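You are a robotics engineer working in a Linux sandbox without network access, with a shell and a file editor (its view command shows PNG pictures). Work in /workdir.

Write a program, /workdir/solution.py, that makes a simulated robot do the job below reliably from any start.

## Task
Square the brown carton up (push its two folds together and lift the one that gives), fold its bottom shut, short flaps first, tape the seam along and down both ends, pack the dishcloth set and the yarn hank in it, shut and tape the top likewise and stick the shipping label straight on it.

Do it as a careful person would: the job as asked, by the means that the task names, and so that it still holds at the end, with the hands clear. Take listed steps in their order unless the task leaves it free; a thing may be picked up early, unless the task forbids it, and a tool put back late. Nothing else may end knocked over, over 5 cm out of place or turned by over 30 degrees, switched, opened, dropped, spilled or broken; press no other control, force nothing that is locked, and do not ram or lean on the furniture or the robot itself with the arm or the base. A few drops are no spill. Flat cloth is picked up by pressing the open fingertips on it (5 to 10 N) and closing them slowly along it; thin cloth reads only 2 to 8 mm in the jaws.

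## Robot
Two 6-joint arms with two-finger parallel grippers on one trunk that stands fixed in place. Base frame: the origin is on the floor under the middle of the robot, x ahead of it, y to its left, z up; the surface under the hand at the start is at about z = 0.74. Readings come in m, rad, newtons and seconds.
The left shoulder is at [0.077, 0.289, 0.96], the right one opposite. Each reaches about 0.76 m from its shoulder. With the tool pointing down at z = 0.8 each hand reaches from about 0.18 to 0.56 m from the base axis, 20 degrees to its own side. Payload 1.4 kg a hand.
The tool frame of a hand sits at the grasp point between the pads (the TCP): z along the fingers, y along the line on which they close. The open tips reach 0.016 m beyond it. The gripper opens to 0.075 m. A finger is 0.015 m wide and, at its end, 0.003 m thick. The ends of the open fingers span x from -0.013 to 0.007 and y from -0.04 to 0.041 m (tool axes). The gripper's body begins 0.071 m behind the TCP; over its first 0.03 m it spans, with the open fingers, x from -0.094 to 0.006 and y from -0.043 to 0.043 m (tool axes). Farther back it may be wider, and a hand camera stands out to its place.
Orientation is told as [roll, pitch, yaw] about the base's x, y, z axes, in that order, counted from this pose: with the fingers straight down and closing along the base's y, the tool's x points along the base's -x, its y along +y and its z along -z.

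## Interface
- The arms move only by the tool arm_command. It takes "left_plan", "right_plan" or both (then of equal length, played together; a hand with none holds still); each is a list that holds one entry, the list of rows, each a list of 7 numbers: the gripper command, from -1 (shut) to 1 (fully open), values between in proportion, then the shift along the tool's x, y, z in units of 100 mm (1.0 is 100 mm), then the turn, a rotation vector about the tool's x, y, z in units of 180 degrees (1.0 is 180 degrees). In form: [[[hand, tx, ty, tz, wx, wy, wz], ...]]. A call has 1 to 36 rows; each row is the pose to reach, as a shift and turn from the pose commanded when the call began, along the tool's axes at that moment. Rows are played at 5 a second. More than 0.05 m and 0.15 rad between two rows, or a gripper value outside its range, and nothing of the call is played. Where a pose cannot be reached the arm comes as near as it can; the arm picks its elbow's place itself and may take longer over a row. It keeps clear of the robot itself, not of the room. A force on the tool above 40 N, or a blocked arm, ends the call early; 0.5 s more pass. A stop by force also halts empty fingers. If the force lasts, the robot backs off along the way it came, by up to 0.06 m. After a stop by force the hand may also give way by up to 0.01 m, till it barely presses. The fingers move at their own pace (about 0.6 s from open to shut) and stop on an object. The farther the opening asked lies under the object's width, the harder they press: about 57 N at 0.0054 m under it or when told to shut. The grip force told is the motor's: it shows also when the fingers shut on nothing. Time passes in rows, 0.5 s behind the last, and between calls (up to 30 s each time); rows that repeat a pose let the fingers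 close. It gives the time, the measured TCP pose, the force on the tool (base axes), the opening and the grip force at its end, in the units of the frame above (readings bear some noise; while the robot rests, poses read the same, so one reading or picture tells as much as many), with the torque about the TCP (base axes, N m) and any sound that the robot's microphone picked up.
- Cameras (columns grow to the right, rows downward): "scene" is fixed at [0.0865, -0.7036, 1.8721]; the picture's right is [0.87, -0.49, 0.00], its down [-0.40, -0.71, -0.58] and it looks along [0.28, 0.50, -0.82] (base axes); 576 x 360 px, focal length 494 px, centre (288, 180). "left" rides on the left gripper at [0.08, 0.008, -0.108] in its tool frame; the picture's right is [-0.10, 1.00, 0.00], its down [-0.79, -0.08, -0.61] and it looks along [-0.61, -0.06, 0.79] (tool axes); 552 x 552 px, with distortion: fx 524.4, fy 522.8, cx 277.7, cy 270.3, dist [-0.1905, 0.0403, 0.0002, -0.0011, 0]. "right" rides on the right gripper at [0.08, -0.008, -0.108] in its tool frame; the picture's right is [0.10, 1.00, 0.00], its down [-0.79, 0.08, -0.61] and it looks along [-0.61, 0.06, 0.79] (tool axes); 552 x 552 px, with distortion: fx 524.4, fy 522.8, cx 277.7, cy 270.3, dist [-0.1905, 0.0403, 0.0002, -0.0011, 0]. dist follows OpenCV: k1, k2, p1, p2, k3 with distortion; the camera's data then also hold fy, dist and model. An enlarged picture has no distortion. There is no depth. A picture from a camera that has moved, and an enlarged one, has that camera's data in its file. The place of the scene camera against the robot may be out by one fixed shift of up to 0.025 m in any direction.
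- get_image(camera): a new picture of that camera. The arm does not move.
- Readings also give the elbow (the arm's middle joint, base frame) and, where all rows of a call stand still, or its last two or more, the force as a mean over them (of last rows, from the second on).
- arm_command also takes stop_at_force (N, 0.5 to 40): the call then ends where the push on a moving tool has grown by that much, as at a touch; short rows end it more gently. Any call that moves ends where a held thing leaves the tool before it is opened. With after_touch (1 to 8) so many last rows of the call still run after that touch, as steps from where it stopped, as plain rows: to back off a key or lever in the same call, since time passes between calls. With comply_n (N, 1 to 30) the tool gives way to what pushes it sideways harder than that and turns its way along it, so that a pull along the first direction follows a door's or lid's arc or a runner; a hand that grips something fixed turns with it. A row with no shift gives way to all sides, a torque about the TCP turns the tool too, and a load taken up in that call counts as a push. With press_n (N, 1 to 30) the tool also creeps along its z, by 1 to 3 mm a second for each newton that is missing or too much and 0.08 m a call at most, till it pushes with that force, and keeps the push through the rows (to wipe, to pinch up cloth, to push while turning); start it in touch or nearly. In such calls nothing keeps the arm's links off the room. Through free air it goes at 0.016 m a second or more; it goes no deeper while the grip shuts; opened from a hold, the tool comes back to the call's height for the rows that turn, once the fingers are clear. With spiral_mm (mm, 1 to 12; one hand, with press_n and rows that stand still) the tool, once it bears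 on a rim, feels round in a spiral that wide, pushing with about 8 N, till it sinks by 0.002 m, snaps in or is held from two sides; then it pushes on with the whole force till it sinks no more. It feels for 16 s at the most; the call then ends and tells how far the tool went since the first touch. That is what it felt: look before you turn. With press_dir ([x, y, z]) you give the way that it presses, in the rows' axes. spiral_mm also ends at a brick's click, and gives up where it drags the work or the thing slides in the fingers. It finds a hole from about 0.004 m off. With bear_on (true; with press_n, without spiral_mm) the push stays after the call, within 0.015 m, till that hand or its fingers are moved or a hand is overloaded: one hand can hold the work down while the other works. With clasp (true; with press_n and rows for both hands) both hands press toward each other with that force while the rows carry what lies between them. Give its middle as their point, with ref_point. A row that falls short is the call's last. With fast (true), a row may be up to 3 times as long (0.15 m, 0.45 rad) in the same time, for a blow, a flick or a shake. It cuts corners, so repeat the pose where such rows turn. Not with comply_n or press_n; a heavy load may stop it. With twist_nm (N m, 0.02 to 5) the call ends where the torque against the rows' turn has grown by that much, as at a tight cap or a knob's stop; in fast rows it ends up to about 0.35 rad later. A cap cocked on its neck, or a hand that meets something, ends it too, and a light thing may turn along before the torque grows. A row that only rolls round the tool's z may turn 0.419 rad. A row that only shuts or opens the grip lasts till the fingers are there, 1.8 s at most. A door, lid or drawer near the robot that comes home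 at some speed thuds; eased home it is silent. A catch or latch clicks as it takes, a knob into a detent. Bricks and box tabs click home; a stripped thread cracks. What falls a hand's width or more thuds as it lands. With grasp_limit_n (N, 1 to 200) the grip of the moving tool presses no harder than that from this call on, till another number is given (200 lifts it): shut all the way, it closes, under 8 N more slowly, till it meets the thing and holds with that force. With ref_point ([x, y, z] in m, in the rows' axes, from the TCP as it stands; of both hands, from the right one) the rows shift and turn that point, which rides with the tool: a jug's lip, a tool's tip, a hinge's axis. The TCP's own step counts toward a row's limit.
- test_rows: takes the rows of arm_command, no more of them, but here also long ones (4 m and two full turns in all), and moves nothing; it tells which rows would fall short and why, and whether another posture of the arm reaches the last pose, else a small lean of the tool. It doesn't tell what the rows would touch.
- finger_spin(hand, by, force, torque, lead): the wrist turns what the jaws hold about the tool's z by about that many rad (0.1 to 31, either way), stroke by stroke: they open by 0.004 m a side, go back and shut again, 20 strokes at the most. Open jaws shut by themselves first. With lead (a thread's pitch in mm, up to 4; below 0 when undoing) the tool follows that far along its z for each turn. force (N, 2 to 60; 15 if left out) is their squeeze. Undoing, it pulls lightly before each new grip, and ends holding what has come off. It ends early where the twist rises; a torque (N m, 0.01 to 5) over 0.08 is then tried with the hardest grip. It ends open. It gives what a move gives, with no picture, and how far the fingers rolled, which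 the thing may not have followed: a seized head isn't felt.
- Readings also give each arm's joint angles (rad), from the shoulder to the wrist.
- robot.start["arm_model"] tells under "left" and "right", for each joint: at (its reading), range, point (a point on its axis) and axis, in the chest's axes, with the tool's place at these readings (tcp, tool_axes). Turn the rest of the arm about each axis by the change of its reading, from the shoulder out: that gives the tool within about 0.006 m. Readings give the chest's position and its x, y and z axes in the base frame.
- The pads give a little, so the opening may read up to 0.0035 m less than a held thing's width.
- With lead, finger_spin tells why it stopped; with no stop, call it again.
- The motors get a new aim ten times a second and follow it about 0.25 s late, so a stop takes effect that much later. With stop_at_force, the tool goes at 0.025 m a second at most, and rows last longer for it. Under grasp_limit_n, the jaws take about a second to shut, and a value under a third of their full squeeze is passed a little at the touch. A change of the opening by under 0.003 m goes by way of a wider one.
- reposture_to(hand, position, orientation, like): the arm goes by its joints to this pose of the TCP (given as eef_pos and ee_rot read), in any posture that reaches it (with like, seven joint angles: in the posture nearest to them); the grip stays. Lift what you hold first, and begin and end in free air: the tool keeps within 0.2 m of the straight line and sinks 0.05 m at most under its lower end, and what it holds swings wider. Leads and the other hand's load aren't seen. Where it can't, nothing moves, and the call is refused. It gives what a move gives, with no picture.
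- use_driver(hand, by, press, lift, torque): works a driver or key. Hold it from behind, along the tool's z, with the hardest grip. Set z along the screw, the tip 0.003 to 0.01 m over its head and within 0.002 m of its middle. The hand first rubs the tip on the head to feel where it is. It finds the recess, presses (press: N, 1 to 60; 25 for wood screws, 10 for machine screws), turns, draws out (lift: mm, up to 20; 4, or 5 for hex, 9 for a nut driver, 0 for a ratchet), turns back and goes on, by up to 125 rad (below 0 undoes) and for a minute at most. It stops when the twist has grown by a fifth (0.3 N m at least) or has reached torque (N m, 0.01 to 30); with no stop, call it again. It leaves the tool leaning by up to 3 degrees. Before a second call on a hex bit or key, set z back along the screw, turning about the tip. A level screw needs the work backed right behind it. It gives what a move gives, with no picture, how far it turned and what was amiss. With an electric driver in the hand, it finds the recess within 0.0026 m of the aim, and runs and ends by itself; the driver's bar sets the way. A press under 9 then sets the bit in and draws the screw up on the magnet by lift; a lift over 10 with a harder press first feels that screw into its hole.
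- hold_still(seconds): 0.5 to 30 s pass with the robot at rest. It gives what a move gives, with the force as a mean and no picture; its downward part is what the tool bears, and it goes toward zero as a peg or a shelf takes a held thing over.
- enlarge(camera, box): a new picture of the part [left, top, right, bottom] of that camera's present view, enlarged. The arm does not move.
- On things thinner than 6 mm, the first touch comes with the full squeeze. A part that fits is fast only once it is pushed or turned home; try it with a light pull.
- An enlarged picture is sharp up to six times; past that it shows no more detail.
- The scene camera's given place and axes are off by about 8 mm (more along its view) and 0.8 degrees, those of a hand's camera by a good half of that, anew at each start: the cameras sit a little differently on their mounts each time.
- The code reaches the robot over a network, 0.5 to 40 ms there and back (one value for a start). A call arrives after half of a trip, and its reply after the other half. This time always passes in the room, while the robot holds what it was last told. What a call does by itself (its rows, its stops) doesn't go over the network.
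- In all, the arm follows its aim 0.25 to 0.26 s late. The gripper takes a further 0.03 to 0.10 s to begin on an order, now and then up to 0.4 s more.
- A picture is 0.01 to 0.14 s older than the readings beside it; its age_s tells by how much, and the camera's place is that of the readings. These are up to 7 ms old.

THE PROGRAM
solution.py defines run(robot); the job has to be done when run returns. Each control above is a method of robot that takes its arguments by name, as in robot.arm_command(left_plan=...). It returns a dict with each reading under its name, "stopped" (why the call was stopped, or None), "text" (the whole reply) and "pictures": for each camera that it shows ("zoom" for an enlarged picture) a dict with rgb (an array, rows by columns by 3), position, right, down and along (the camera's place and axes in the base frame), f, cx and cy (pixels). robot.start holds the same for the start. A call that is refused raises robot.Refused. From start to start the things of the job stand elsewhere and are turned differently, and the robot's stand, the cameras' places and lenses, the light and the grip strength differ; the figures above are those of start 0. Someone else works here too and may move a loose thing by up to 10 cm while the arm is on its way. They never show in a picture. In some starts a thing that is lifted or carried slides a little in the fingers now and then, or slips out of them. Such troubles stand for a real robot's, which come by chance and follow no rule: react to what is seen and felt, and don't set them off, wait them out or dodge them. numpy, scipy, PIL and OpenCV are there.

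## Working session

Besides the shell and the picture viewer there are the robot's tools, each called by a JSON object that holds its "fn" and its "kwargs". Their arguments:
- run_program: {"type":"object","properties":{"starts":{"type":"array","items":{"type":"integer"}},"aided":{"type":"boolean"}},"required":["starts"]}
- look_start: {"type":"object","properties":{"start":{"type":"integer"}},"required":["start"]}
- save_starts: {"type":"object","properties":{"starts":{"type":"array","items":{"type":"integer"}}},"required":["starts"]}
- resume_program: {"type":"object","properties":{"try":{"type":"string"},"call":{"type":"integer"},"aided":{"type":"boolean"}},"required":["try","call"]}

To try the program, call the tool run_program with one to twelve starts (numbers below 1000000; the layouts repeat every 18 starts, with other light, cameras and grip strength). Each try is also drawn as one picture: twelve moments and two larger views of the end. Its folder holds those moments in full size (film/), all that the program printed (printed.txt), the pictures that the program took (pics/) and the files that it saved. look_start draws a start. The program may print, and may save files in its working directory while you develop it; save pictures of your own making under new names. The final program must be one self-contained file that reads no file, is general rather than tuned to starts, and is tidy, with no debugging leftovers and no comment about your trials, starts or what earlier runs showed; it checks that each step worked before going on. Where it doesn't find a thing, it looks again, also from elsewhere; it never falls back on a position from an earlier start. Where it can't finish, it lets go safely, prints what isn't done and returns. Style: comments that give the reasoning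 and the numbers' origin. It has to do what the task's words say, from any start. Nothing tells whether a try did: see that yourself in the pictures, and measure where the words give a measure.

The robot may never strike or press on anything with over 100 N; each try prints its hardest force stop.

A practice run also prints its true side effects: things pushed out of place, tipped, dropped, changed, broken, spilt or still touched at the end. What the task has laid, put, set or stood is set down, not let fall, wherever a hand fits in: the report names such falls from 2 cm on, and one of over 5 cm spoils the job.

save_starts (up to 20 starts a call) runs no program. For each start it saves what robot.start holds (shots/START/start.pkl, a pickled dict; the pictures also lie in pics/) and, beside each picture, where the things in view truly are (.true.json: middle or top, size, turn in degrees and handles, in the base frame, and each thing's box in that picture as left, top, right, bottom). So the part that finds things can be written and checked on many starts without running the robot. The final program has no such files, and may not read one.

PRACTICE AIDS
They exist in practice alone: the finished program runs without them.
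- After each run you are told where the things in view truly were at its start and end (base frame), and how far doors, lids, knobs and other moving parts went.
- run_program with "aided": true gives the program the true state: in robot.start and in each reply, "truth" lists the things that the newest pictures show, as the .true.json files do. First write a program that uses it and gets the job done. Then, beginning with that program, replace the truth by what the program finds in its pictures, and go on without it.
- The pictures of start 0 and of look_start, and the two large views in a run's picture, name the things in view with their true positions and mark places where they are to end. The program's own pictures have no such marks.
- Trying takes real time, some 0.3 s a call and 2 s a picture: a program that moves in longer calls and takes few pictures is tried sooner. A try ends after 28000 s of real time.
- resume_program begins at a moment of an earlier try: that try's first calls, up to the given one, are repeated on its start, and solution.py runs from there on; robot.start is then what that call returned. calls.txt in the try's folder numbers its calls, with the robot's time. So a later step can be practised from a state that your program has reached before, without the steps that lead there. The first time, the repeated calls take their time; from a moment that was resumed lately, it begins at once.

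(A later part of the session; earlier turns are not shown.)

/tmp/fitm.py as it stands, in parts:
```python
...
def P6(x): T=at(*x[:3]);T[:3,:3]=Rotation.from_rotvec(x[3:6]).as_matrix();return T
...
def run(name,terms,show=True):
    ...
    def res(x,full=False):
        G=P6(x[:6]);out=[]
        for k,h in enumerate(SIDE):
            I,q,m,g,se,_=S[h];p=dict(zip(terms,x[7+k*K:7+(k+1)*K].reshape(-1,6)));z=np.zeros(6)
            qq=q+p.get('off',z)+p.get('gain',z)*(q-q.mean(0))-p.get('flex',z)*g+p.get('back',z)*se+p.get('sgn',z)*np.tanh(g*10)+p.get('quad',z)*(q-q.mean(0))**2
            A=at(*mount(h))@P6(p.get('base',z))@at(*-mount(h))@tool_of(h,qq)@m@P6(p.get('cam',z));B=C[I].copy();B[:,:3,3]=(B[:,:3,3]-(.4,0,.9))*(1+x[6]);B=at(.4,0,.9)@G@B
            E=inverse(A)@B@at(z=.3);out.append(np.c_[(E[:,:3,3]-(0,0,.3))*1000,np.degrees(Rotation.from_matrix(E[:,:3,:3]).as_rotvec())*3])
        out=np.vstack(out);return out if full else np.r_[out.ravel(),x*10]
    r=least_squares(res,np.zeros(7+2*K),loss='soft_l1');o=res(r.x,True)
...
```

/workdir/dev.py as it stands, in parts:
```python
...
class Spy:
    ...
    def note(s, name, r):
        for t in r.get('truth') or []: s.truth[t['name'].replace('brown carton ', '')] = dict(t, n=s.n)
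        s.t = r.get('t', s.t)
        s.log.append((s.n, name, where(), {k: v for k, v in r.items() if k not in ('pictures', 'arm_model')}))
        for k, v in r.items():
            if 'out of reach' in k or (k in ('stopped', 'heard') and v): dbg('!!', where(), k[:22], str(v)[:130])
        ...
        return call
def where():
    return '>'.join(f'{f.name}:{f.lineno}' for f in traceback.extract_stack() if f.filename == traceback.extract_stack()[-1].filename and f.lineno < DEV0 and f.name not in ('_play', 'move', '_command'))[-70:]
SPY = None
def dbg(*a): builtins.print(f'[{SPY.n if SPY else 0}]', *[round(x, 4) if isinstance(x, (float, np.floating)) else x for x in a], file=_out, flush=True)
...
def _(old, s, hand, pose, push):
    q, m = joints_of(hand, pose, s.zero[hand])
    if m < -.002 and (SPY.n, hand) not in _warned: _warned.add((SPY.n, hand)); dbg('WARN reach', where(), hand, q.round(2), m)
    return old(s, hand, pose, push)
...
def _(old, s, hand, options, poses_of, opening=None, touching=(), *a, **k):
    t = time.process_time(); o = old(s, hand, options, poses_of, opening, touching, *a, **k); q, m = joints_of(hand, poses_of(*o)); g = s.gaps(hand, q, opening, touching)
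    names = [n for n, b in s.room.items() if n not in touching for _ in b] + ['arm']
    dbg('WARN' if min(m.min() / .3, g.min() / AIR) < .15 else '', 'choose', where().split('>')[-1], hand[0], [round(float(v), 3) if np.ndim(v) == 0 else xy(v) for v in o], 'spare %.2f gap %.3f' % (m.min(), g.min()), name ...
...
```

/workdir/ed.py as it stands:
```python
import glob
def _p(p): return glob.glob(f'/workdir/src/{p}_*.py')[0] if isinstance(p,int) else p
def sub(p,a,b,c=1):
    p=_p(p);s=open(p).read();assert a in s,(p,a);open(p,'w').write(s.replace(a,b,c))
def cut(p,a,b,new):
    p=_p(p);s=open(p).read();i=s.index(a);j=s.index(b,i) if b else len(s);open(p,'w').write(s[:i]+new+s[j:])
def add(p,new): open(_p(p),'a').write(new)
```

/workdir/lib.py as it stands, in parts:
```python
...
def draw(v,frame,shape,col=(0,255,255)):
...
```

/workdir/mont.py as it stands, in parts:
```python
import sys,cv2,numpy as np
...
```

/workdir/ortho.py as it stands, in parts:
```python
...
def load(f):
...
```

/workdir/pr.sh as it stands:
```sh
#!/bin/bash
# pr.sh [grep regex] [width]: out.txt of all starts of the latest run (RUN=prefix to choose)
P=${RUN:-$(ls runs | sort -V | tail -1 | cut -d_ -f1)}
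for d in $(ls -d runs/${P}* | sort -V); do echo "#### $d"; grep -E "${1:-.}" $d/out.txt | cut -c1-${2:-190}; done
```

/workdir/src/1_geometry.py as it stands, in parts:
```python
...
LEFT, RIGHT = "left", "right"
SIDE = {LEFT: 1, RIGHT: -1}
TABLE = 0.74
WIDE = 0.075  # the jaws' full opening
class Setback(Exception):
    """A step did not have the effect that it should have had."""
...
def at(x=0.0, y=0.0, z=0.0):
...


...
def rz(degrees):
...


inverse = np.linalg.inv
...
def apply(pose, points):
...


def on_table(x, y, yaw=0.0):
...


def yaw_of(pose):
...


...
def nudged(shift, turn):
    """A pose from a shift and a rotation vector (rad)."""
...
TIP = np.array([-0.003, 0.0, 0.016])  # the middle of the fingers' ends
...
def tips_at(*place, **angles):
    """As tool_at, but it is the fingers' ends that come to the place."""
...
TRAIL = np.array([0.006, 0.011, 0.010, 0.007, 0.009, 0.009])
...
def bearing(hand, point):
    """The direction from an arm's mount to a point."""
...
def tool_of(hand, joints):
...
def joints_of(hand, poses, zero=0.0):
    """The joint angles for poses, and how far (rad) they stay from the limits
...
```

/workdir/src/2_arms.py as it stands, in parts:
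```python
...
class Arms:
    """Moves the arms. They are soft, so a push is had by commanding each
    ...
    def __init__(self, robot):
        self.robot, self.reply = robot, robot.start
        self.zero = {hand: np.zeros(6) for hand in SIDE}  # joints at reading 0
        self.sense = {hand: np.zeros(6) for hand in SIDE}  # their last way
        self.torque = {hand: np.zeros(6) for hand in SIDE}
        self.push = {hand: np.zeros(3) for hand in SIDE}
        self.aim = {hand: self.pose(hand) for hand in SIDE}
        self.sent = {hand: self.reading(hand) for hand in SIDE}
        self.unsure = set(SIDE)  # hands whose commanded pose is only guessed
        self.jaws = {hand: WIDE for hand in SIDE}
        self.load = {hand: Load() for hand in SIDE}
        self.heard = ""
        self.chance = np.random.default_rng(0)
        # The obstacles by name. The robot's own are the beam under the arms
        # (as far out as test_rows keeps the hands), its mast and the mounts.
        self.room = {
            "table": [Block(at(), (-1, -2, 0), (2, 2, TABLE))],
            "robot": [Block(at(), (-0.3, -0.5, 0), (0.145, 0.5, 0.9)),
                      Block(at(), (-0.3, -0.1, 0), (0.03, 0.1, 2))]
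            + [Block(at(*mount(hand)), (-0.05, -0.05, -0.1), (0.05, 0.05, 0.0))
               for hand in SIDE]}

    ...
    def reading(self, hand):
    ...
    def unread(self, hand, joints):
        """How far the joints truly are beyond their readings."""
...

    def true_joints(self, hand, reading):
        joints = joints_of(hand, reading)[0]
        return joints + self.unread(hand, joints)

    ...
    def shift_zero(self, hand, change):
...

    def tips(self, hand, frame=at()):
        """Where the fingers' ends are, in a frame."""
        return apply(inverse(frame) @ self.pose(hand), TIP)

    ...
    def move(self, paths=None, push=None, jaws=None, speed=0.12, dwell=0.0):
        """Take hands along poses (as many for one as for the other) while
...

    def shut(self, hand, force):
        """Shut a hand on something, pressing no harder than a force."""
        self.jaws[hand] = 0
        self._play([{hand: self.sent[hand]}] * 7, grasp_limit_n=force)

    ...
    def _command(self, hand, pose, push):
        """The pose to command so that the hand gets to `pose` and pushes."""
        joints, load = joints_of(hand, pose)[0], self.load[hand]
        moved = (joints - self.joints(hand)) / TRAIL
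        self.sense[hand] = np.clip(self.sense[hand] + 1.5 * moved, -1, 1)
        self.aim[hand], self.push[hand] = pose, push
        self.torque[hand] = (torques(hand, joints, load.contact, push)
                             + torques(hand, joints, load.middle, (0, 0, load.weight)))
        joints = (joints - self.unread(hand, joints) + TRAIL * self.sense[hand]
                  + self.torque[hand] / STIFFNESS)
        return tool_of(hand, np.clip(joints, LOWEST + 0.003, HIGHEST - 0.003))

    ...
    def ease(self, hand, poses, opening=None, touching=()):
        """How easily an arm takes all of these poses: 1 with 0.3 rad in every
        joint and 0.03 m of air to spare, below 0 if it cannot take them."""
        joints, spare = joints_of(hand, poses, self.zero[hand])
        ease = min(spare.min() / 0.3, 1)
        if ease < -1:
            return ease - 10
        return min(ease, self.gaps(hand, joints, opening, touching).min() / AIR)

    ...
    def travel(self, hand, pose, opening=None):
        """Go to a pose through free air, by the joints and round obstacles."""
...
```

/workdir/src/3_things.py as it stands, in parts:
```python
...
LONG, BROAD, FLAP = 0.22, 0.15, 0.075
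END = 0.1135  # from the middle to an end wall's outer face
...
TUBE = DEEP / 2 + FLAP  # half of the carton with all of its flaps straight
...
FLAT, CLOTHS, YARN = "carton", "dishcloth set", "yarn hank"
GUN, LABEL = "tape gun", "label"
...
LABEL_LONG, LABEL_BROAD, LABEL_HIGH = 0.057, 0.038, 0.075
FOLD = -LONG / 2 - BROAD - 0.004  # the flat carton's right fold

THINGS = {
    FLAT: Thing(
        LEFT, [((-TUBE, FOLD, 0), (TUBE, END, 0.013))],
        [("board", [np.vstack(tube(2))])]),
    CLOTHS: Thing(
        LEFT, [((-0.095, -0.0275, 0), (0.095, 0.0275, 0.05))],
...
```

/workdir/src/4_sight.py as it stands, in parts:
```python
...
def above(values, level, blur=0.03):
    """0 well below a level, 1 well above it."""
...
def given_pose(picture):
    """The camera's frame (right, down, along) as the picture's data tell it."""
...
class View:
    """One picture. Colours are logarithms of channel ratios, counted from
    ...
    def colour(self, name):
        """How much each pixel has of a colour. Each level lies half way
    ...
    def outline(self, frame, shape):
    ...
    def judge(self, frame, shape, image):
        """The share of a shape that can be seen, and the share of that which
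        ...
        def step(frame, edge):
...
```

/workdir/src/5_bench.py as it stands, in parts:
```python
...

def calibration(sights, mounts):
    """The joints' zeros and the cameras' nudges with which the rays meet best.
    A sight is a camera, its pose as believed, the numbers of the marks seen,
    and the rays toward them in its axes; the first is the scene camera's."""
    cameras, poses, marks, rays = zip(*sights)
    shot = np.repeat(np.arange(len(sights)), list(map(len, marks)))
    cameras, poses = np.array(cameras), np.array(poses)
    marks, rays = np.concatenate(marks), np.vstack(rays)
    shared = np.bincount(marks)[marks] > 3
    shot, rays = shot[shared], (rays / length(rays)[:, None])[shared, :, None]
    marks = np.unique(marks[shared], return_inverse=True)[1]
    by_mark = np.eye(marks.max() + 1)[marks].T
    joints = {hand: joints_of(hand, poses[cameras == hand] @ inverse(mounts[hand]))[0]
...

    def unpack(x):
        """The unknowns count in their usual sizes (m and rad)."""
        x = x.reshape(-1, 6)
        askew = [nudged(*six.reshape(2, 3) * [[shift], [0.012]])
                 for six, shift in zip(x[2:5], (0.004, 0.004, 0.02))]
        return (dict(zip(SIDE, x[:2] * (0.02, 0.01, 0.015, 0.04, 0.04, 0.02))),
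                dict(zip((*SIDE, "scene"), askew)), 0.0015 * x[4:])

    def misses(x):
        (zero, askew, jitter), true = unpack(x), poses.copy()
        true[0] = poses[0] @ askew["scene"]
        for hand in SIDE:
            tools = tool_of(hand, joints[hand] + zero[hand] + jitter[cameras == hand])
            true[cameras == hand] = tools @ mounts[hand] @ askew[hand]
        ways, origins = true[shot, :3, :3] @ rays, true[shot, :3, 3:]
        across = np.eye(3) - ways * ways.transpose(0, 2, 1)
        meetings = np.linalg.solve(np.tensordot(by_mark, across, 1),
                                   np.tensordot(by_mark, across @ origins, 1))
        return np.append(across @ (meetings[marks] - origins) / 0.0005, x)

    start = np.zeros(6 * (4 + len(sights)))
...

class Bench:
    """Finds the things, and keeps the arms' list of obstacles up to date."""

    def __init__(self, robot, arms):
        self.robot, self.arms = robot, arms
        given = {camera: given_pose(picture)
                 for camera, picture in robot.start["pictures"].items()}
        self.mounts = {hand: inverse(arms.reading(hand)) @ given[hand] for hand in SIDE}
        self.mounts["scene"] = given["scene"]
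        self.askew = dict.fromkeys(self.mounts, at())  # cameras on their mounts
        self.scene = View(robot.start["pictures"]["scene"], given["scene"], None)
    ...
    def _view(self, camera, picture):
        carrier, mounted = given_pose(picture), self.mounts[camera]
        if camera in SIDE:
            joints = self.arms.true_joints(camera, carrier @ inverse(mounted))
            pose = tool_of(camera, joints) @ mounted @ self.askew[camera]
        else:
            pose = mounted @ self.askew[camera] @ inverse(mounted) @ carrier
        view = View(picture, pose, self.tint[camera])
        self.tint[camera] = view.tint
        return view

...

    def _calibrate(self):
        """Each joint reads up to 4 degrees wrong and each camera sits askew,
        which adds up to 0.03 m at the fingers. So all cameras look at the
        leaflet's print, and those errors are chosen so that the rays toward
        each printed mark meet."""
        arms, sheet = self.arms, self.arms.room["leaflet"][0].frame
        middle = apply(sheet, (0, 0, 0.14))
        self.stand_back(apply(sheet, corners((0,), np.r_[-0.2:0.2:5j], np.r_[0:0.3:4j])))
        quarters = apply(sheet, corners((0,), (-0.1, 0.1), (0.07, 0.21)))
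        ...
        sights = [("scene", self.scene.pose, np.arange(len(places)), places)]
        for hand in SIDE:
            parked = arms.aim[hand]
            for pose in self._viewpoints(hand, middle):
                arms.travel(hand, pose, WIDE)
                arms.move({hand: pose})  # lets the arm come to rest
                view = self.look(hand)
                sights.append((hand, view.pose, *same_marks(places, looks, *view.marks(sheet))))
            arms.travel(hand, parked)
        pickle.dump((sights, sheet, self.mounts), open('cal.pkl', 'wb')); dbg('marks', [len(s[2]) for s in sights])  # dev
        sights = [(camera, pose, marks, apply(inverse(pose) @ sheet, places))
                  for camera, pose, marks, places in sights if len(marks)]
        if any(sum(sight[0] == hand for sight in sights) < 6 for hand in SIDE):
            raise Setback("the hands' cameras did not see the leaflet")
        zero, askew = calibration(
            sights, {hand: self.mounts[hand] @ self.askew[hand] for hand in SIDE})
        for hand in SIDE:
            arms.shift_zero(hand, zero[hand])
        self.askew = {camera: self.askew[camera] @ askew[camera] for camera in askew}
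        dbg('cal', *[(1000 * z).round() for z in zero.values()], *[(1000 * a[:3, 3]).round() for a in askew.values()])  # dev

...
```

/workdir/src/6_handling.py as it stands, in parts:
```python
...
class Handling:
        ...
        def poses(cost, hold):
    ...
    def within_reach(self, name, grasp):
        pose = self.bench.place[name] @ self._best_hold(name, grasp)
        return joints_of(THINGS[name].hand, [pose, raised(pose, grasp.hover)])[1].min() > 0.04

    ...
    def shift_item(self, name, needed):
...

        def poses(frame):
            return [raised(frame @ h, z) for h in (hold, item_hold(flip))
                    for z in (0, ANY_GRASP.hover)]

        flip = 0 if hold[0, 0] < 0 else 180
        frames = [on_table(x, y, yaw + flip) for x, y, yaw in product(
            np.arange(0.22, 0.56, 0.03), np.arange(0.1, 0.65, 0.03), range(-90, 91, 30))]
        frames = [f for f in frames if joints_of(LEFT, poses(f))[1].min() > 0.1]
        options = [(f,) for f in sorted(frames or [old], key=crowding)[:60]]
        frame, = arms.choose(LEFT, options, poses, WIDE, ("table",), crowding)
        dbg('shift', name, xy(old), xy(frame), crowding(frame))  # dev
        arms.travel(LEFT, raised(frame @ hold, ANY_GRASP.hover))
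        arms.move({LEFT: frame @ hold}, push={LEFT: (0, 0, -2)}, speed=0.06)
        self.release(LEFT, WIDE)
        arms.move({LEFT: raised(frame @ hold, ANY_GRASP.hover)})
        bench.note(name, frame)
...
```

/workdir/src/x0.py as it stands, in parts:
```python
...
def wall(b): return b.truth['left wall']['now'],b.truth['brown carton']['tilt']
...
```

{"fn": "run_program", "kwargs": {"starts": [0], "aided": true}}

```text
start 0: the program ran to its end; ended at 131 s after 85 calls; force stops 0; side effects: none; picture: runs/048_start0/film.png
truly, at the start (base frame, m): brown carton middle [0.488, -0.075, 0.742], turned -70.0 degrees; dishcloth set middle [0.402, 0.171, 0.765], turned -100.0 degrees; brown carton inside top [0.446, -0.09, 0.818], turned -70.0 degrees; yarn hank middle [0.6, 0.201, 0.766], turned -78.0 degrees; shipping label middle [0.603, -0.386, 0.815], turned -78.0 degrees; brown carton front bottom flap middle [0.404, -0.104, 0.742], turned to 0.0 degrees (shut 90.0, open 0.0); brown carton back bottom flap middle [0.454, -0.246, 0.751], turned to 0.0 degrees (shut 90.0, open 0.0); brown carton left bottom flap middle [0.396, -0.07, 0.748], turned to 0.0 degrees (shut 90.0, open 0.0); brown carton back wall middle [0.538, -0.216, 0.751], turned to 178.0 degrees (shut 90.0, open 0.0); brown carton left wall middle [0.476, -0.042, 0.748], turned to 2.0 degrees (shut 90.0, open 0.0); brown carton front top flap middle [0.571, -0.045, 0.742], turned to 0.0 degrees (shut 90.0, open 0.0); brown carton left top flap middle [0.556, -0.013, 0.748], turned to 0.0 degrees (shut 90.0, open 0.0); brown carton back top flap middle [0.622, -0.186, 0.751], turned to 0.0 degrees (shut 90.0, open 0.0); label feeder middle [0.629, -0.38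, 0.777], turned -78.0 degrees; red tape gun middle [0.419, -0.508, 0.769], turned -74.0 degrees
truly, at the end (base frame, m): dishcloth set middle [0.402, 0.171, 0.765], turned -100.0 degrees; brown carton inside top [0.446, -0.09, 0.818], turned -70.0 degrees; yarn hank middle [0.6, 0.201, 0.766], turned -78.0 degrees; shipping label middle [0.603, -0.386, 0.815], turned -78.0 degrees; red tape gun middle [0.419, -0.508, 0.769], turned -74.0 degrees
truly, parts that move: brown carton front bottom flap turns from 90 (shut) to 0 (open) degrees: 0 at the start, 0 to 0 on the way, 0 at the end; brown carton back bottom flap turns from 90 (shut) to 0 (open) degrees: 0 at the start, 0 to 0 on the way, 0 at the end; brown carton left bottom flap turns from 90 (shut) to 0 (open) degrees: 0 at the start, 0 to 0 on the way, 0 at the end; brown carton back wall turns from 90 (shut) to 0 (open) degrees: 178 at the start, 178 to 178 on the way, 178 at the end; brown carton left wall turns from 90 (shut) to 0 (open) degrees: 2 at the start, 2 to 2 on the way, 2 at the end; brown carton front top flap turns from 90 (shut) to 0 (open) degrees: 0 at the start, 0 to 0 on the way, 0 at the end; brown carton left top flap turns from 90 (shut) to 0 (open) degrees: 0 at the start, 0 to 0 on the way, 0 at the end; brown carton back top flap turns from 90 (shut) to 0 (open) degrees: 0 at the start, 0 to 0 on the way, 0 at the end
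```

```bash
cd /workdir && ./pr.sh . 190
```

```text
#### runs/048_start0
[0] == STEP 0 finding the things t 0.0 cpu 0
[5] find carton scene (0.478, -0.028, 19.9) T fw[.488,-0.075,.742]-70 t0 wall 2 b[0,-,0,-] t[0,-,0,-]
[7] edge 0.27 leaflet (0.75, -0.098, 0.0) walls -0.73 0.63
[73] marks [1016, 77, 89, 94, 69, 90, 93, 100, 105, 94, 103, 153, 184, 149, 186, 67, 209, 149, 79, 126, 137]
[73] cal [-35.   4.  21.  44. -68.   5.] [ 12.   1.  18.  21. -32. -14.] [3. 0. 3.] [1. 1. 4.] [30. 10.  7.]
[74] find carton scene (0.47, -0.068, 21.5) T wall - b[-,-,-,-] t[-,-,-,-]
[75] find dishcloth set scene (0.383, 0.172, 81.0) ('T', [0.402, 0.171, 0.765], -100.0, 0, '')
[76] find dishcloth set scene (0.382, 0.172, 81.0) ('T', [0.402, 0.171, 0.765], -100.0, 0, '')
[77] find yarn hank scene (0.574, 0.206, 102.7) ('T', [0.6, 0.201, 0.766], -78.0, 0, '')
[78] find yarn hank scene (0.574, 0.206, 102.6) ('T', [0.6, 0.201, 0.766], -78.0, 0, '')
[80] find tape gun scene (0.368, -0.419, -73.1) ('T', [0.376, -0.423, 0.769], -74.0, 0, 'old')
[81] find tape gun scene (0.367, -0.419, -72.8) ('T', [0.376, -0.423, 0.769], -74.0, 0, 'old')
[82] find label scene (0.588, -0.372, 12.5) ('T', [0.603, -0.386, 0.815], -78.0, 0, '')
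[83] find label scene (0.587, -0.374, 12.1) ('T', [0.603, -0.386, 0.815], -78.0, 0, '')
[85] edge 0.26 leaflet (0.73, -0.137, 0.0) walls -0.75 0.57
[85] == DONE t 131.3 T wall - b[-,-,-,-] t[-,-,-,-]
```

```bash
cd /workdir && cat > /tmp/t5.py <<'E'
import sys;sys.path.insert(0,'/workdir')
from lib import *
import lib,time
def evalrun(run,tag=''):
    S,sheet,M=pickle.load(open(f'runs/{run}/cal.pkl','rb'));S=[(c,p,m,apply(inverse(p)@sheet,q)) for c,p,m,q in S if len(m)]
    t=time.process_time();Z,A=lib.calibration(S,M);new=S[0][1]@A['scene'];errs={}
    for f in sorted(glob.glob(f'runs/{run}/dbg_*find*.pkl')):
        d=pickle.load(open(f,'rb'));name=d['extra'][0];t_=d['truth'].get({'tape gun':'red tape gun','label':'shipping label','carton':'brown carton'}.get(name,name))
        if not t_ or not d['frames'] or 'dist' in d['args'][0] or d['n']>100: continue
        old=d['args'][1]@inverse(given_pose(d['args'][0]))@M['scene'];z=np.vstack(THINGS[name].looks[0][1])[:,2].mean()
        r=new[:3,:3]@apply(inverse(old),apply(d['frames'][0],(0,0,z)));p=new[:3,3]+r*(TABLE+z-new[2,3])/r[2];c=t_['handles'][0] if 'handles' in t_ else t_['centre'];errs[name]=(1000*(p[:2]-c[:2])).round()
    print(run,tag,'%.0fs'%(time.process_time()-t),*[(1000*z).round().astype(int) for z in Z.values()],(1000*A['scene'][:3,3]).round(),'err',*errs.values())
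if __name__=='__main__':
    ls=lib.least_squares
    for n in(8,30):
        def f(*a,**k):
            r=ls(*a,**dict(k,max_nfev=n));print(r.nfev,r.cost,np.percentile(abs(r.fun),[50,90,99,100]),r.x[30:].reshape(-1,6).std(0));return r
        lib.least_squares=f;evalrun('048_start0',n)
    from fitm import run,P6
    X=pickle.load(open('/tmp/sfm_046_start0.pkl','rb'))[4]
E
cd /tmp; python3 t5.py; cat /workdir/runs/048_start0/pics/000_scene.json | tr -d ' \n'; echo; cat $(ls /workdir/runs/048_start0/pics/*zoom.json | sed -n 3p) | tr -d ' \n'
```

```text
7 451.7298440675084 [0.164 0.553 1.168 3.034] [0.992 0.759 0.479 0.403 1.024 0.706]
048_start0 8 7s [-35   4  21  44 -68   5] [ 12   1  18  21 -32 -14] [30. 10.  7.] err [-18.   7.] [-20.   1.] [-26.   5.] [-9.  4.] [-16.  12.]
7 451.7298440675084 [0.164 0.553 1.168 3.034] [0.992 0.759 0.479 0.403 1.024 0.706]
048_start0 30 7s [-35   4  21  44 -68   5] [ 12   1  18  21 -32 -14] [30. 10.  7.] err [-18.   7.] [-20.   1.] [-26.   5.] [-9.  4.] [-16.  12.]
{"position":[0.0865,-0.7036,1.8721],"right":[0.8712,-0.4909,0.0],"down":[-0.4006,-0.7111,-0.5778],"along":[0.2836,0.5034,-0.8162],"f":494.5,"cx":288.0,"cy":180.0,"age_s":0.086}
{"position":[0.0865,-0.7036,1.8721],"right":[0.8712,-0.4909,0.0],"down":[-0.4006,-0.7111,-0.5778],"along":[0.2836,0.5034,-0.8162],"f":2034.7,"cx":-395.0,"cy":375.4,"age_s":0.072}
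```

```bash
cd /workdir && python3 - <<'E'
from ed import *
sub(5,'''        return np.append(across @ (meetings[marks] - origins) / 0.0005, x)
''','''        toward = meetings[marks] - origins
        angles = across @ toward / (ways * toward).sum(1, keepdims=True)
        return np.append(angles / 0.001, x)  # half a pixel
''')
E
cd /tmp; sed -i 's/for n in(8,30)/for n in(8,)/' t5.py; python3 t5.py
```

```text
7 363.5977519187618 [0.142 0.479 1.086 2.774] [0.939 0.703 0.486 0.361 0.976 0.674]
048_start0 8 9s [-37   3  22  44 -69   5] [ 12   4  15  20 -32 -14] [28. 10.  0.] err [-18.   7.] [-21.   2.] [-26.   7.] [-10.   2.] [-16.  11.]
```

```bash
cd /tmp && cat > t6.py <<'E'
import sys;sys.path.insert(0,'/workdir')
from lib import *
S,sheet,M=pickle.load(open(f'runs/048_start0/cal.pkl','rb'));S=[(c,p,m,apply(inverse(p)@sheet,q)) for c,p,m,q in S if len(m)]
Z,A=calibration(S,M)
D=pickle.load(open(f'runs/046_start0/cal.pkl','rb'))
class R: start=D[0][2]
a=Arms(R);a.zero=Z;ims=[]
T={LABEL:on_table(.603,-.386,12),FLAT:on_table(.488,-.075,20),YARN:on_table(.6,.201,-78)}
for h,p,r,se in D:
    a.reply=r;a.sense[h]=se;P=tool_of(h,a.true_joints(h,given_pose(p)@inverse(M[h])))@M[h]@A[h];v=View(p,P,np.zeros(3))
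    if v.judge(T[LABEL],THINGS[LABEL].looks[0][1],v.open)[0]<.5 and v.judge(T[YARN],THINGS[YARN].looks[0][1],v.open)[0]<.9: continue
    K=np.diag([p['f'],p['fy'],1.]);K[:2,2]=v.centre;v.bgr=cv2.undistort(p['rgb'][...,::-1].copy(),K,np.array(p['dist'],float))
    for n,f in T.items(): draw(v,f,THINGS[n].looks[0][1],(0,0,255))
    ims.append(v.bgr)
print(len(ims));cv2.imwrite('v/a.png',np.hstack([ims[0],ims[len(ims)//2],ims[-1]]))
E
python3 t6.py
```

```text
23
```

View /workdir/v/a.png

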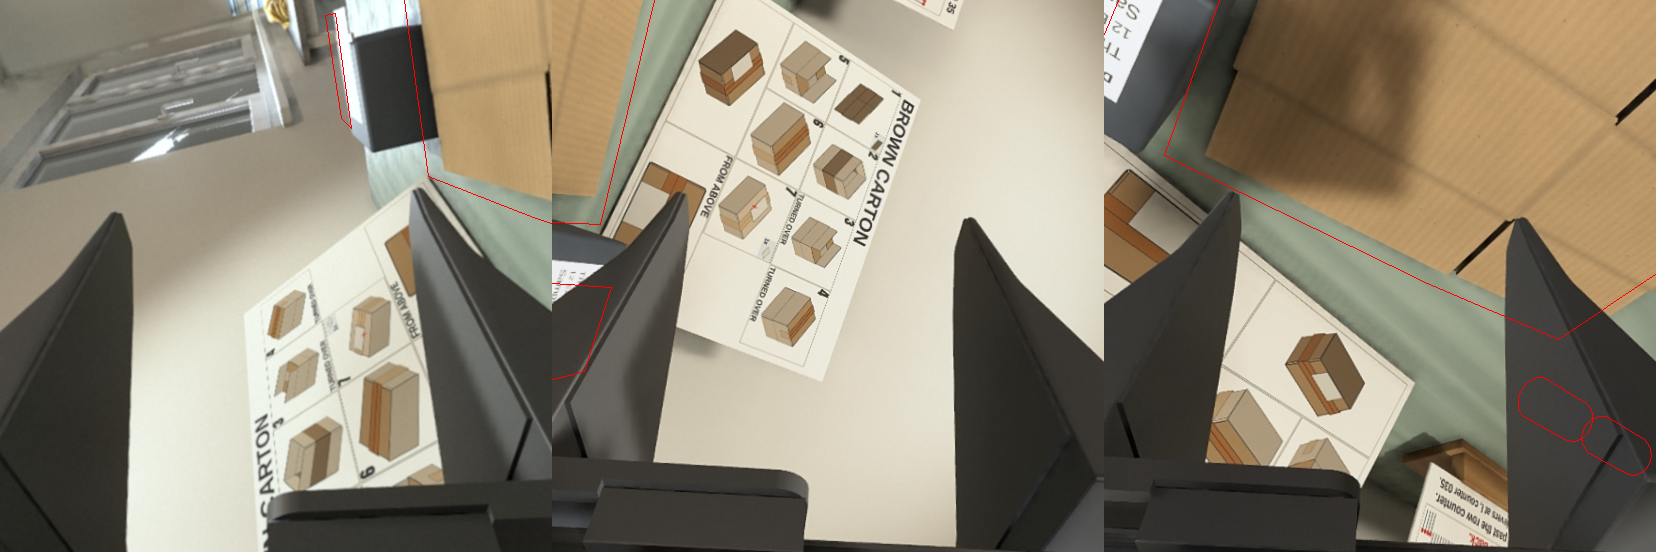

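```bash
cd /tmp && cat > t7.py <<'E'
from fitm import *
for name,T in(('046_start0',{LABEL:on_table(.603,-.386,12),FLAT:on_table(.488,-.075,19.5),YARN:on_table(.6,.201,-78)}),('045_start13',{LABEL:on_table(.699,-.285,-4),FLAT:on_table(.5105,.1385,10),YARN:on_table(.689,.369,-112)})):
    C,C0,n,R,X,o=pickle.load(open(f'/tmp/sfm_{name}.pkl','rb'));D=pickle.load(open(f'runs/{name}/cal.pkl','rb'));V=[]
    for i,(h,p,r,se) in enumerate(D):
        v=View(p,C[i],np.r_[-.1,.12,5.1])
        if n[i]>100:
            for k in T:
                c,s=THINGS[k].looks[0]
                if k==LABEL: continue
                a,b=v.judge(T[k],s,v.colour(c))
                if a>.1 and b>.3:V.append((v,k,np.float32((v.colour(c)-(1-v.colour(c))*above(v.light,-.9,.2)).ravel())))
    def Gof(x): return at(.5,0,.8)@P6(x[:6]*[1,1,1,2,2,2]*.001)@np.diag([1+x[6]*.002]*3+[1])@at(-.5,0,-.8)
    cost=lambda x:-sum(w@v.outline(inverse(Gof(x))@T[k],THINGS[k].looks[0][1]).ravel() for v,k,w in V)
    x=np.zeros(7)
    for s in(8,-4,2): x=minimize(cost,x,method='Nelder-Mead',options=dict(initial_simplex=x+s*np.eye(8,7),xatol=.1,fatol=1e9)).x
    G=Gof(x);C=G@C;C[:,:3,:3]/=1+x[6]*.002;print(name,len(V),x)
    pickle.dump((C,C0,n,R,apply(G,X),o),open(f'/tmp/sfm_{name}T.pkl','wb'))
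E
time python3 t7.py; sed -i 's/G=P6(x\[:6\]);out=\[\]/x=x.copy();x[:7]*=name[-1]!="T";G=P6(x[:6]);out=[]/; s/return out if full else np.r_\[out.ravel(),x\*10\]/return out if full else np.r_[out.ravel(),x*20]/' fitm.py; cat > f2.py <<'E'
from fitm import *
for name in('046_start0T','045_start13T'):
    run(name,['cam','off'])
    o,S=run(name,['cam','off','base'])
    C=pickle.load(open(f'/tmp/sfm_{name}.pkl','rb'))[0]
    for h in SIDE:
        I,q,m,g,se,T=S[h];e=1000*((C[I]@inverse(m))-T)[:,:3,3];print(h,'tcp err mean',e.mean(0),'std',e.std(0))
E
python3 f2.py
```

```text
046_start0 47 [  9.913   4.518  -9.67    1.015   9.06  -12.337  14.622]
045_start13 61 [-1.295  5.091  9.962 -8.858 -7.968 -0.724  3.124]
046_start0T ['cam', 'off'] rms mm/deg [2.16 2.27 2.13 0.78 0.59 0.5 ]
    left cam[ 9.   1.8  9.3 -1.8 -9.4 -3.1] off[-35.2  11.5 -12.5  61.1 -70.6  -4.3]
    right cam[  1.5  -0.1   1.   -0.7   0.5 -19.3] off[-18.7   6.7 -16.6  45.4 -32.2 -15. ]
046_start0T ['cam', 'off', 'base'] rms mm/deg [1.55 1.09 1.21 0.15 0.19 0.18]
    left cam[  2.   -0.5   4.5 -13.7   4.7  -8.3] off[ -0.4  26.8   3.5  50.2 -68.1   9.3] base[ 17.6  14.6  -0.    0.2 -22.4   0.4]
    right cam[  0.7   0.5  -1.    0.8   3.5 -11.2] off[ -8.8  15.1  -8.3  37.1 -31.6 -10.9] base[  2.4   0.6   0.7  -9.  -11.7  -8.8]
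left tcp err mean [  9.379  12.591 -10.27 ] std [4.309 3.429 6.666]
right tcp err mean [-0.268 -3.136 -1.04 ] std [3.124 2.266 5.848]
045_start13T ['cam', 'off'] rms mm/deg [2.66 3.02 1.86 0.56 0.41 0.32]
    left cam[-0.7 11.  -9.4 -9.4  5.  -2. ] off[-11.1 -23.1  28.9 -75.2 -56.9   4.8]
    right cam[  3.2   2.    0.7   6.7  10.9 -19.8] off[ 16.    6.9 -15.4  25.3  42.8 -22.7]
045_start13T ['cam', 'off', 'base'] rms mm/deg [1.06 1.23 1.02 0.16 0.14 0.15]
    left cam[ -2.6   4.4   0.9 -14.8   7.6  -1.1] off[  1.2   1.9  -6.  -72.2 -51.7   5.9] base[-13.2  14.5   6.8  -1.    9.5  -1.2]
    right cam[-0.   0.4 -0.9  0.9 19.  -9.6] off[  0.3  13.4  -3.4  14.1  38.6 -19.7] base[ -1.7  10.7   8.3 -13.7  -5.    0.3]
left tcp err mean [-7.706  4.415 18.206] std [5.501 8.42  7.471]
right tcp err mean [-1.267  5.431  1.267] std [2.837 2.05  2.735]
real	0m25.467s
user	0m25.164s
sys	0m0.859s
```

```bash
cd /workdir && python3 - <<'E'
from ed import *
sub(2,"        self.sense = {hand","        self.shift = dict.fromkeys(SIDE, at())  # of the mounts, from the model's\n        self.sense = {hand")
cut(2,"    def true_joints","    def tips(self",'''    def corrected(self, hand, reading):
        joints = joints_of(hand, reading)[0]
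        return self.shift[hand] @ tool_of(hand, joints + self.unread(hand, joints))

    def pose(self, hand):
        return self.corrected(hand, self.reading(hand))

    def solve(self, hand, poses):
        """As joints_of, for the arm as it has been calibrated."""
        return joints_of(hand, inverse(self.shift[hand]) @ poses, self.zero[hand])

    def adjust(self, hand, zero, shift):
        joints = self.solve(hand, self.aim[hand])[0]
        self.zero[hand] = self.zero[hand] + zero
        self.shift[hand] = self.shift[hand] @ shift
        self.aim[hand] = self.shift[hand] @ tool_of(hand, joints + zero)

''')
cut(2,"        joints, load = joints_of(hand, pose)","        self.sense[hand] = np.clip",'''        (before, joints), load = self.solve(hand, [self.aim[hand], pose])[0], self.load[hand]
        moved = (joints - before) / TRAIL
''')
sub(2,"joints, spare = joints_of(hand, poses, self.zero[hand])\n        ease = min(spare.min() / 0.3, 1)","joints = joints_of(hand, poses)[0]\n        ease = min(self.solve(hand, poses)[1].min() / 0.3, 1)")
sub('dev.py',"q, m = joints_of(hand, pose, s.zero[hand])","q, m = s.solve(hand, pose)")
sub('dev.py',"q, m = joints_of(hand, poses_of(*o));","q = joints_of(hand, poses_of(*o))[0]; m = s.solve(hand, poses_of(*o))[1];")
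sub(2,"    def shut(self",'''    def lower(self, hand, depth):
        """Go down, by a depth at most, till something holds the hand up."""
        for _ in range(round(depth / 0.008)):
            self.move({hand: at(z=-0.008) @ self.aim[hand]})
            if self.pose(hand)[2, 3] > self.aim[hand][2, 3] + 0.005:
                return True
        return False

    def shut(self''')
sub(5,'''            joints = self.arms.true_joints(camera, carrier @ inverse(mounted))
            pose = tool_of(camera, joints) @ mounted @ self.askew[camera]
''','''            tool = self.arms.corrected(camera, carrier @ inverse(mounted))
            pose = tool @ mounted @ self.askew[camera]
''')
cut(5,"def calibration(","    cameras, poses, marks",'''def calibration(sights, touches, mounts):
    """The joints' zeros, the arms' shifts and the cameras' nudges with which
    the rays meet best and the fingertips touch the flat carton at its height.
    A sight is a camera, its pose as believed, the numbers of the marks seen,
    and the rays toward them in its axes; the first is the scene camera's."""
''')
cut(5,"    def unpack(x):","        ways, origins",'''    touches = {hand: joints_of(hand, touches[hand])[0] for hand in SIDE}

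    def unpack(x):
        """The unknowns count in their usual sizes (m and rad). The last ones
        are what is left unexplained in the joints at each picture."""
        x = x.reshape(-1, 6)
        zero = x[:2] * (0.015, 0.015, 0.015, 0.04, 0.04, 0.02)
        shift = [at(*0.01 * three) for three in x[2].reshape(2, 3)]
        askew = [nudged(*six.reshape(2, 3) * [[size], [0.012]])
                 for six, size in zip(x[3:6], (0.004, 0.004, 0.02))]
        return [dict(zip((*SIDE, "scene"), part)) for part in (zero, shift, askew)], 0.0015 * x[5:]

    def misses(x):
        (zero, shift, askew), jitter = unpack(x)
        true, heights = poses @ askew["scene"], []
        for hand in SIDE:
            tools = tool_of(hand, joints[hand] + zero[hand] + jitter[cameras == hand])
            true[cameras == hand] = shift[hand] @ tools @ mounts[hand] @ askew[hand]
            tools = shift[hand] @ tool_of(hand, touches[hand] + zero[hand])
            heights += list((tools @ at(*TIP))[:, 2, 3] - TABLE - FLAT_HIGH)
''')
cut(5,"        return np.append(angles","\n\nclass Bench",'''        return np.r_[1000 * angles.ravel(), 1000 * np.array(heights), x]

    start = np.zeros(6 * (5 + len(sights)))
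    return unpack(least_squares(misses, start, max_nfev=5, x_scale=20).x)[0]
''')
sub(5,'''        for hand in SIDE:
            parked = arms.aim[hand]
''','''        touches = {}
        for hand in SIDE:
            parked = arms.aim[hand]
''')
sub(5,"            arms.travel(hand, parked)\n","            touches[hand] = [self._touch(hand, x) for x in (-0.04, 0.04)]\n            arms.travel(hand, parked, WIDE)\n")
sub(5,"(sights, sheet, self.mounts)","(sights, sheet, self.mounts, touches)")
sub(5,"zero, askew = calibration(\n            sights, {","zero, shift, askew = calibration(\n            sights, touches, {")
sub(5,"arms.shift_zero(hand, zero[hand])","arms.adjust(hand, zero[hand], shift[hand])")
sub(5,"for a in askew.values()]","for a in (*shift.values(), *askew.values())]")
sub(5,"    def _calibrate(",'''    def _touch(self, hand, x):
        """A hand's pose with its fingertips on the flat carton's upper wall."""
        arms, point = self.arms, apply(self.carton, (x, -0.12, FLAT_HIGH))
        pose = tips_at(*point, heading=bearing(hand, point), lean=10)
        arms.travel(hand, at(z=0.1) @ pose, 0)
        arms.move({hand: at(z=0.025) @ pose})
        if not arms.lower(hand, 0.07):
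            raise Setback("the fingers did not meet the flat carton")
        touch = arms.pose(hand)
        arms.move({hand: at(z=0.1) @ pose})
        return touch

    def _calibrate(''')
sub(3,"FOLD = -LONG","FLAT_HIGH = 0.0125  # the flat carton's upper face\nFOLD = -LONG")
sub(3,"(TUBE, END, 0.013)","(TUBE, END, FLAT_HIGH)")
sub(6,"joints_of(THINGS[name].hand, [pose","self.arms.solve(THINGS[name].hand, [pose")
sub(6,"joints_of(LEFT, poses(f))","arms.solve(LEFT, poses(f))")
# dev: express the truth in the program's own frame (planar rigid fit on the things after the survey)
sub('dev.py',"        for t in r.get('truth') or []: s.truth[t['name'].replace('brown carton ', '')] = dict(t, n=s.n)\n",
"        for t in r.get('truth') or []: s.truth[t['name'].replace('brown carton ', '')] = gauged(dict(t, n=s.n))\n")
sub('dev.py',"def where():",'''JOB = None
def gauged(t):
    G = getattr(JOB, 'gauge', None)
    if G is not None:
        if 'centre' in t: t['centre'] = apply(G, t['centre']).round(3).tolist()
        if 'handles' in t: t['handles'] = apply(G, t['handles']).round(3).tolist()
        if t.get('yaw') is not None: t['yaw'] = round(float(t['yaw'] + yaw_of(G)), 1)
    return t
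def find_gauge(job):
    P = [(t['handles'][0][:2] if 'handles' in t else t['centre'][:2], f[:2, 3]) for n, f in job.bench.place.items() if (t := SPY.truth.get({GUN: 'red tape gun', LABEL: 'shipping label', FLAT: 'brown carton'}.get(n, n)))]
    if len(P) < 2: return
    a, b = (np.array(P) @ (1, 1j)).T; w = np.vdot(a - a.mean(), b - b.mean()); w /= abs(w); s = b.mean() - w * a.mean(); job.gauge = at(s.real, s.imag) @ rz(np.degrees(np.angle(w)))
    dbg('gauge', np.round(1000 * (b.mean() - a.mean())), np.degrees(np.angle(w)), 'res', (1000 * (b - w * a - s)).round())
    for t in SPY.truth.values(): gauged(t)
def where():''')
sub('dev.py',"            step()\n","            step()\n            if i == 0: find_gauge(job)\n")
E
python3 build.py 0
```

```text
(no output)
```

{"fn": "run_program", "kwargs": {"starts": [0,13], "aided": true}}

```text
start 0: the program ran to its end; ended at 190 s after 114 calls; force stops 0; side effects: none; picture: runs/049_start0/film.png
truly, at the start (base frame, m): brown carton middle [0.488, -0.075, 0.742], turned -70.0 degrees; dishcloth set middle [0.402, 0.171, 0.765], turned -100.0 degrees; brown carton inside top [0.446, -0.09, 0.818], turned -70.0 degrees; yarn hank middle [0.6, 0.201, 0.766], turned -78.0 degrees; shipping label middle [0.603, -0.386, 0.815], turned -78.0 degrees; brown carton front bottom flap middle [0.404, -0.104, 0.742], turned to 0.0 degrees (shut 90.0, open 0.0); brown carton back bottom flap middle [0.454, -0.246, 0.751], turned to 0.0 degrees (shut 90.0, open 0.0); brown carton left bottom flap middle [0.396, -0.07, 0.748], turned to 0.0 degrees (shut 90.0, open 0.0); brown carton back wall middle [0.538, -0.216, 0.751], turned to 178.0 degrees (shut 90.0, open 0.0); brown carton left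 wall middle [0.476, -0.042, 0.748], turned to 2.0 degrees (shut 90.0, open 0.0); brown carton front top flap middle [0.571, -0.045, 0.742], turned to 0.0 degrees (shut 90.0, open 0.0); brown carton left top flap middle [0.556, -0.013, 0.748], turned to 0.0 degrees (shut 90.0, open 0.0); brown carton back top flap middle [0.622, -0.186, 0.751], turned to 0.0 degrees (shut 90.0, open 0.0); label feeder middle [0.629, -0.38, 0.777], turned -78.0 degrees; red tape gun middle [0.419, -0.508, 0.769], turned -74.0 degrees
truly, at the end (base frame, m): dishcloth set middle [0.402, 0.171, 0.765], turned -100.0 degrees; brown carton inside top [0.446, -0.09, 0.818], turned -70.0 degrees; yarn hank middle [0.6, 0.201, 0.766], turned -78.0 degrees; shipping label middle [0.603, -0.386, 0.815], turned -78.0 degrees; red tape gun middle [0.419, -0.508, 0.769], turned -74.0 degrees
truly, parts that move: brown carton front bottom flap turns from 90 (shut) to 0 (open) degrees: 0 at the start, 0 to 0 on the way, 0 at the end; brown carton back bottom flap turns from 90 (shut) to 0 (open) degrees: 0 at the start, 0 to 0 on the way, 0 at the end; brown carton left bottom flap turns from 90 (shut) to 0 (open) degrees: 0 at the start, 0 to 0.4 on the way, 0.2 at the end; brown carton back wall turns from 90 (shut) to 0 (open) degrees: 178 at the start, 178 to 178 on the way, 178 at the end; brown carton left wall turns from 90 (shut) to 0 (open) degrees: 2 at the start, 2 to 2 on the way, 2 at the end; brown carton front top flap turns from 90 (shut) to 0 (open) degrees: 0 at the start, 0 to 0 on the way, 0 at the end; brown carton left top flap turns from 90 (shut) to 0 (open) degrees: 0 at the start, 0 to 0 on the way, 0 at the end; brown carton back top flap turns from 90 (shut) to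 0 (open) degrees: 0 at the start, 0 to 0 on the way, 0 at the end

start 13: the program ran to its end; ended at 194 s after 116 calls; force stops 0; side effects: none; picture: runs/049_start13/film.png
truly, at the start (base frame, m): brown carton middle [0.51, 0.138, 0.742], turned -80.0 degrees; dishcloth set middle [0.47, 0.448, 0.765], turned -109.0 degrees; brown carton inside top [0.466, 0.13, 0.818], turned -80.0 degrees; yarn hank middle [0.689, 0.369, 0.766], turned -112.0 degrees; shipping label middle [0.699, -0.285, 0.815], turned -94.0 degrees; brown carton left bottom flap middle [0.42, 0.158, 0.748], turned to 0.0 degrees (shut 90.0, open 0.0); brown carton front bottom flap middle [0.423, 0.123, 0.742], turned to 0.0 degrees (shut 90.0, open 0.0); brown carton back bottom flap middle [0.449, -0.025, 0.751], turned to 0.0 degrees (shut 90.0, open 0.0); brown carton right bottom flap middle [0.458, -0.059, 0.744], turned to -0.0 degrees (shut 90.0, open 0.0); brown carton left wall middle [0.504, 0.173, 0.748], turned to 2.0 degrees (shut 90.0, open 0.0); brown carton back wall middle [0.536, -0.009, 0.751], turned to 178.0 degrees (shut 90.0, open 0.0); brown carton left top flap middle [0.588, 0.187, 0.748], turned to 0.0 degrees (shut 90.0, open 0.0); brown carton front top flap middle [0.598, 0.154, 0.742], turned to 0.0 degrees (shut 90.0, open 0.0); brown carton back top flap middle [0.624, 0.006, 0.751], turned to 0.0 degrees (shut 90.0, open 0.0)
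truly, at the end (base frame, m): dishcloth set middle [0.47, 0.448, 0.765], turned -109.0 degrees; brown carton inside top [0.469, 0.128, 0.818], turned -80.0 degrees; yarn hank middle [0.689, 0.369, 0.766], turned -112.0 degrees; shipping label middle [0.699, -0.285, 0.815], turned -94.0 degrees; brown carton left bottom flap middle [0.423, 0.156, 0.748], turned to 0.0 degrees (shut 90.0, open 0.0); brown carton left wall middle [0.507, 0.171, 0.748], turned to 2.0 degrees (shut 90.0, open 0.0); brown carton front bottom flap middle [0.425, 0.121, 0.742], turned to 0.2 degrees (shut 90.0, open 0.0); brown carton left top flap middle [0.59, 0.185, 0.748], turned to 0.0 degrees (shut 90.0, open 0.0)
truly, parts that move: brown carton left bottom flap turns from 90 (shut) to 0 (open) degrees: 0 at the start, 0 to 0 on the way, 0 at the end; brown carton front bottom flap turns from 90 (shut) to 0 (open) degrees: 0 at the start, 0 to 0.2 on the way, 0.2 at the end; brown carton back bottom flap turns from 90 (shut) to 0 (open) degrees: 0 at the start, 0 to 0.5 on the way, 0.4 at the end; brown carton right bottom flap turns from 90 (shut) to 0 (open) degrees: -0 at the start, -0.1 to -0 on the way, 0 at the end; brown carton left wall turns from 90 (shut) to 0 (open) degrees: 2 at the start, 2 to 2 on the way, 2 at the end; brown carton back wall turns from 90 (shut) to 0 (open) degrees: 178 at the start, 178 to 178 on the way, 178 at the end; brown carton left top flap turns from 90 (shut) to 0 (open) degrees: 0 at the start, 0 to 0 on the way, 0 at the end; brown carton front top flap turns from 90 (shut) to 0 (open) degrees: 0 at the start, 0 to 0 on the way, 0 at the end
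```

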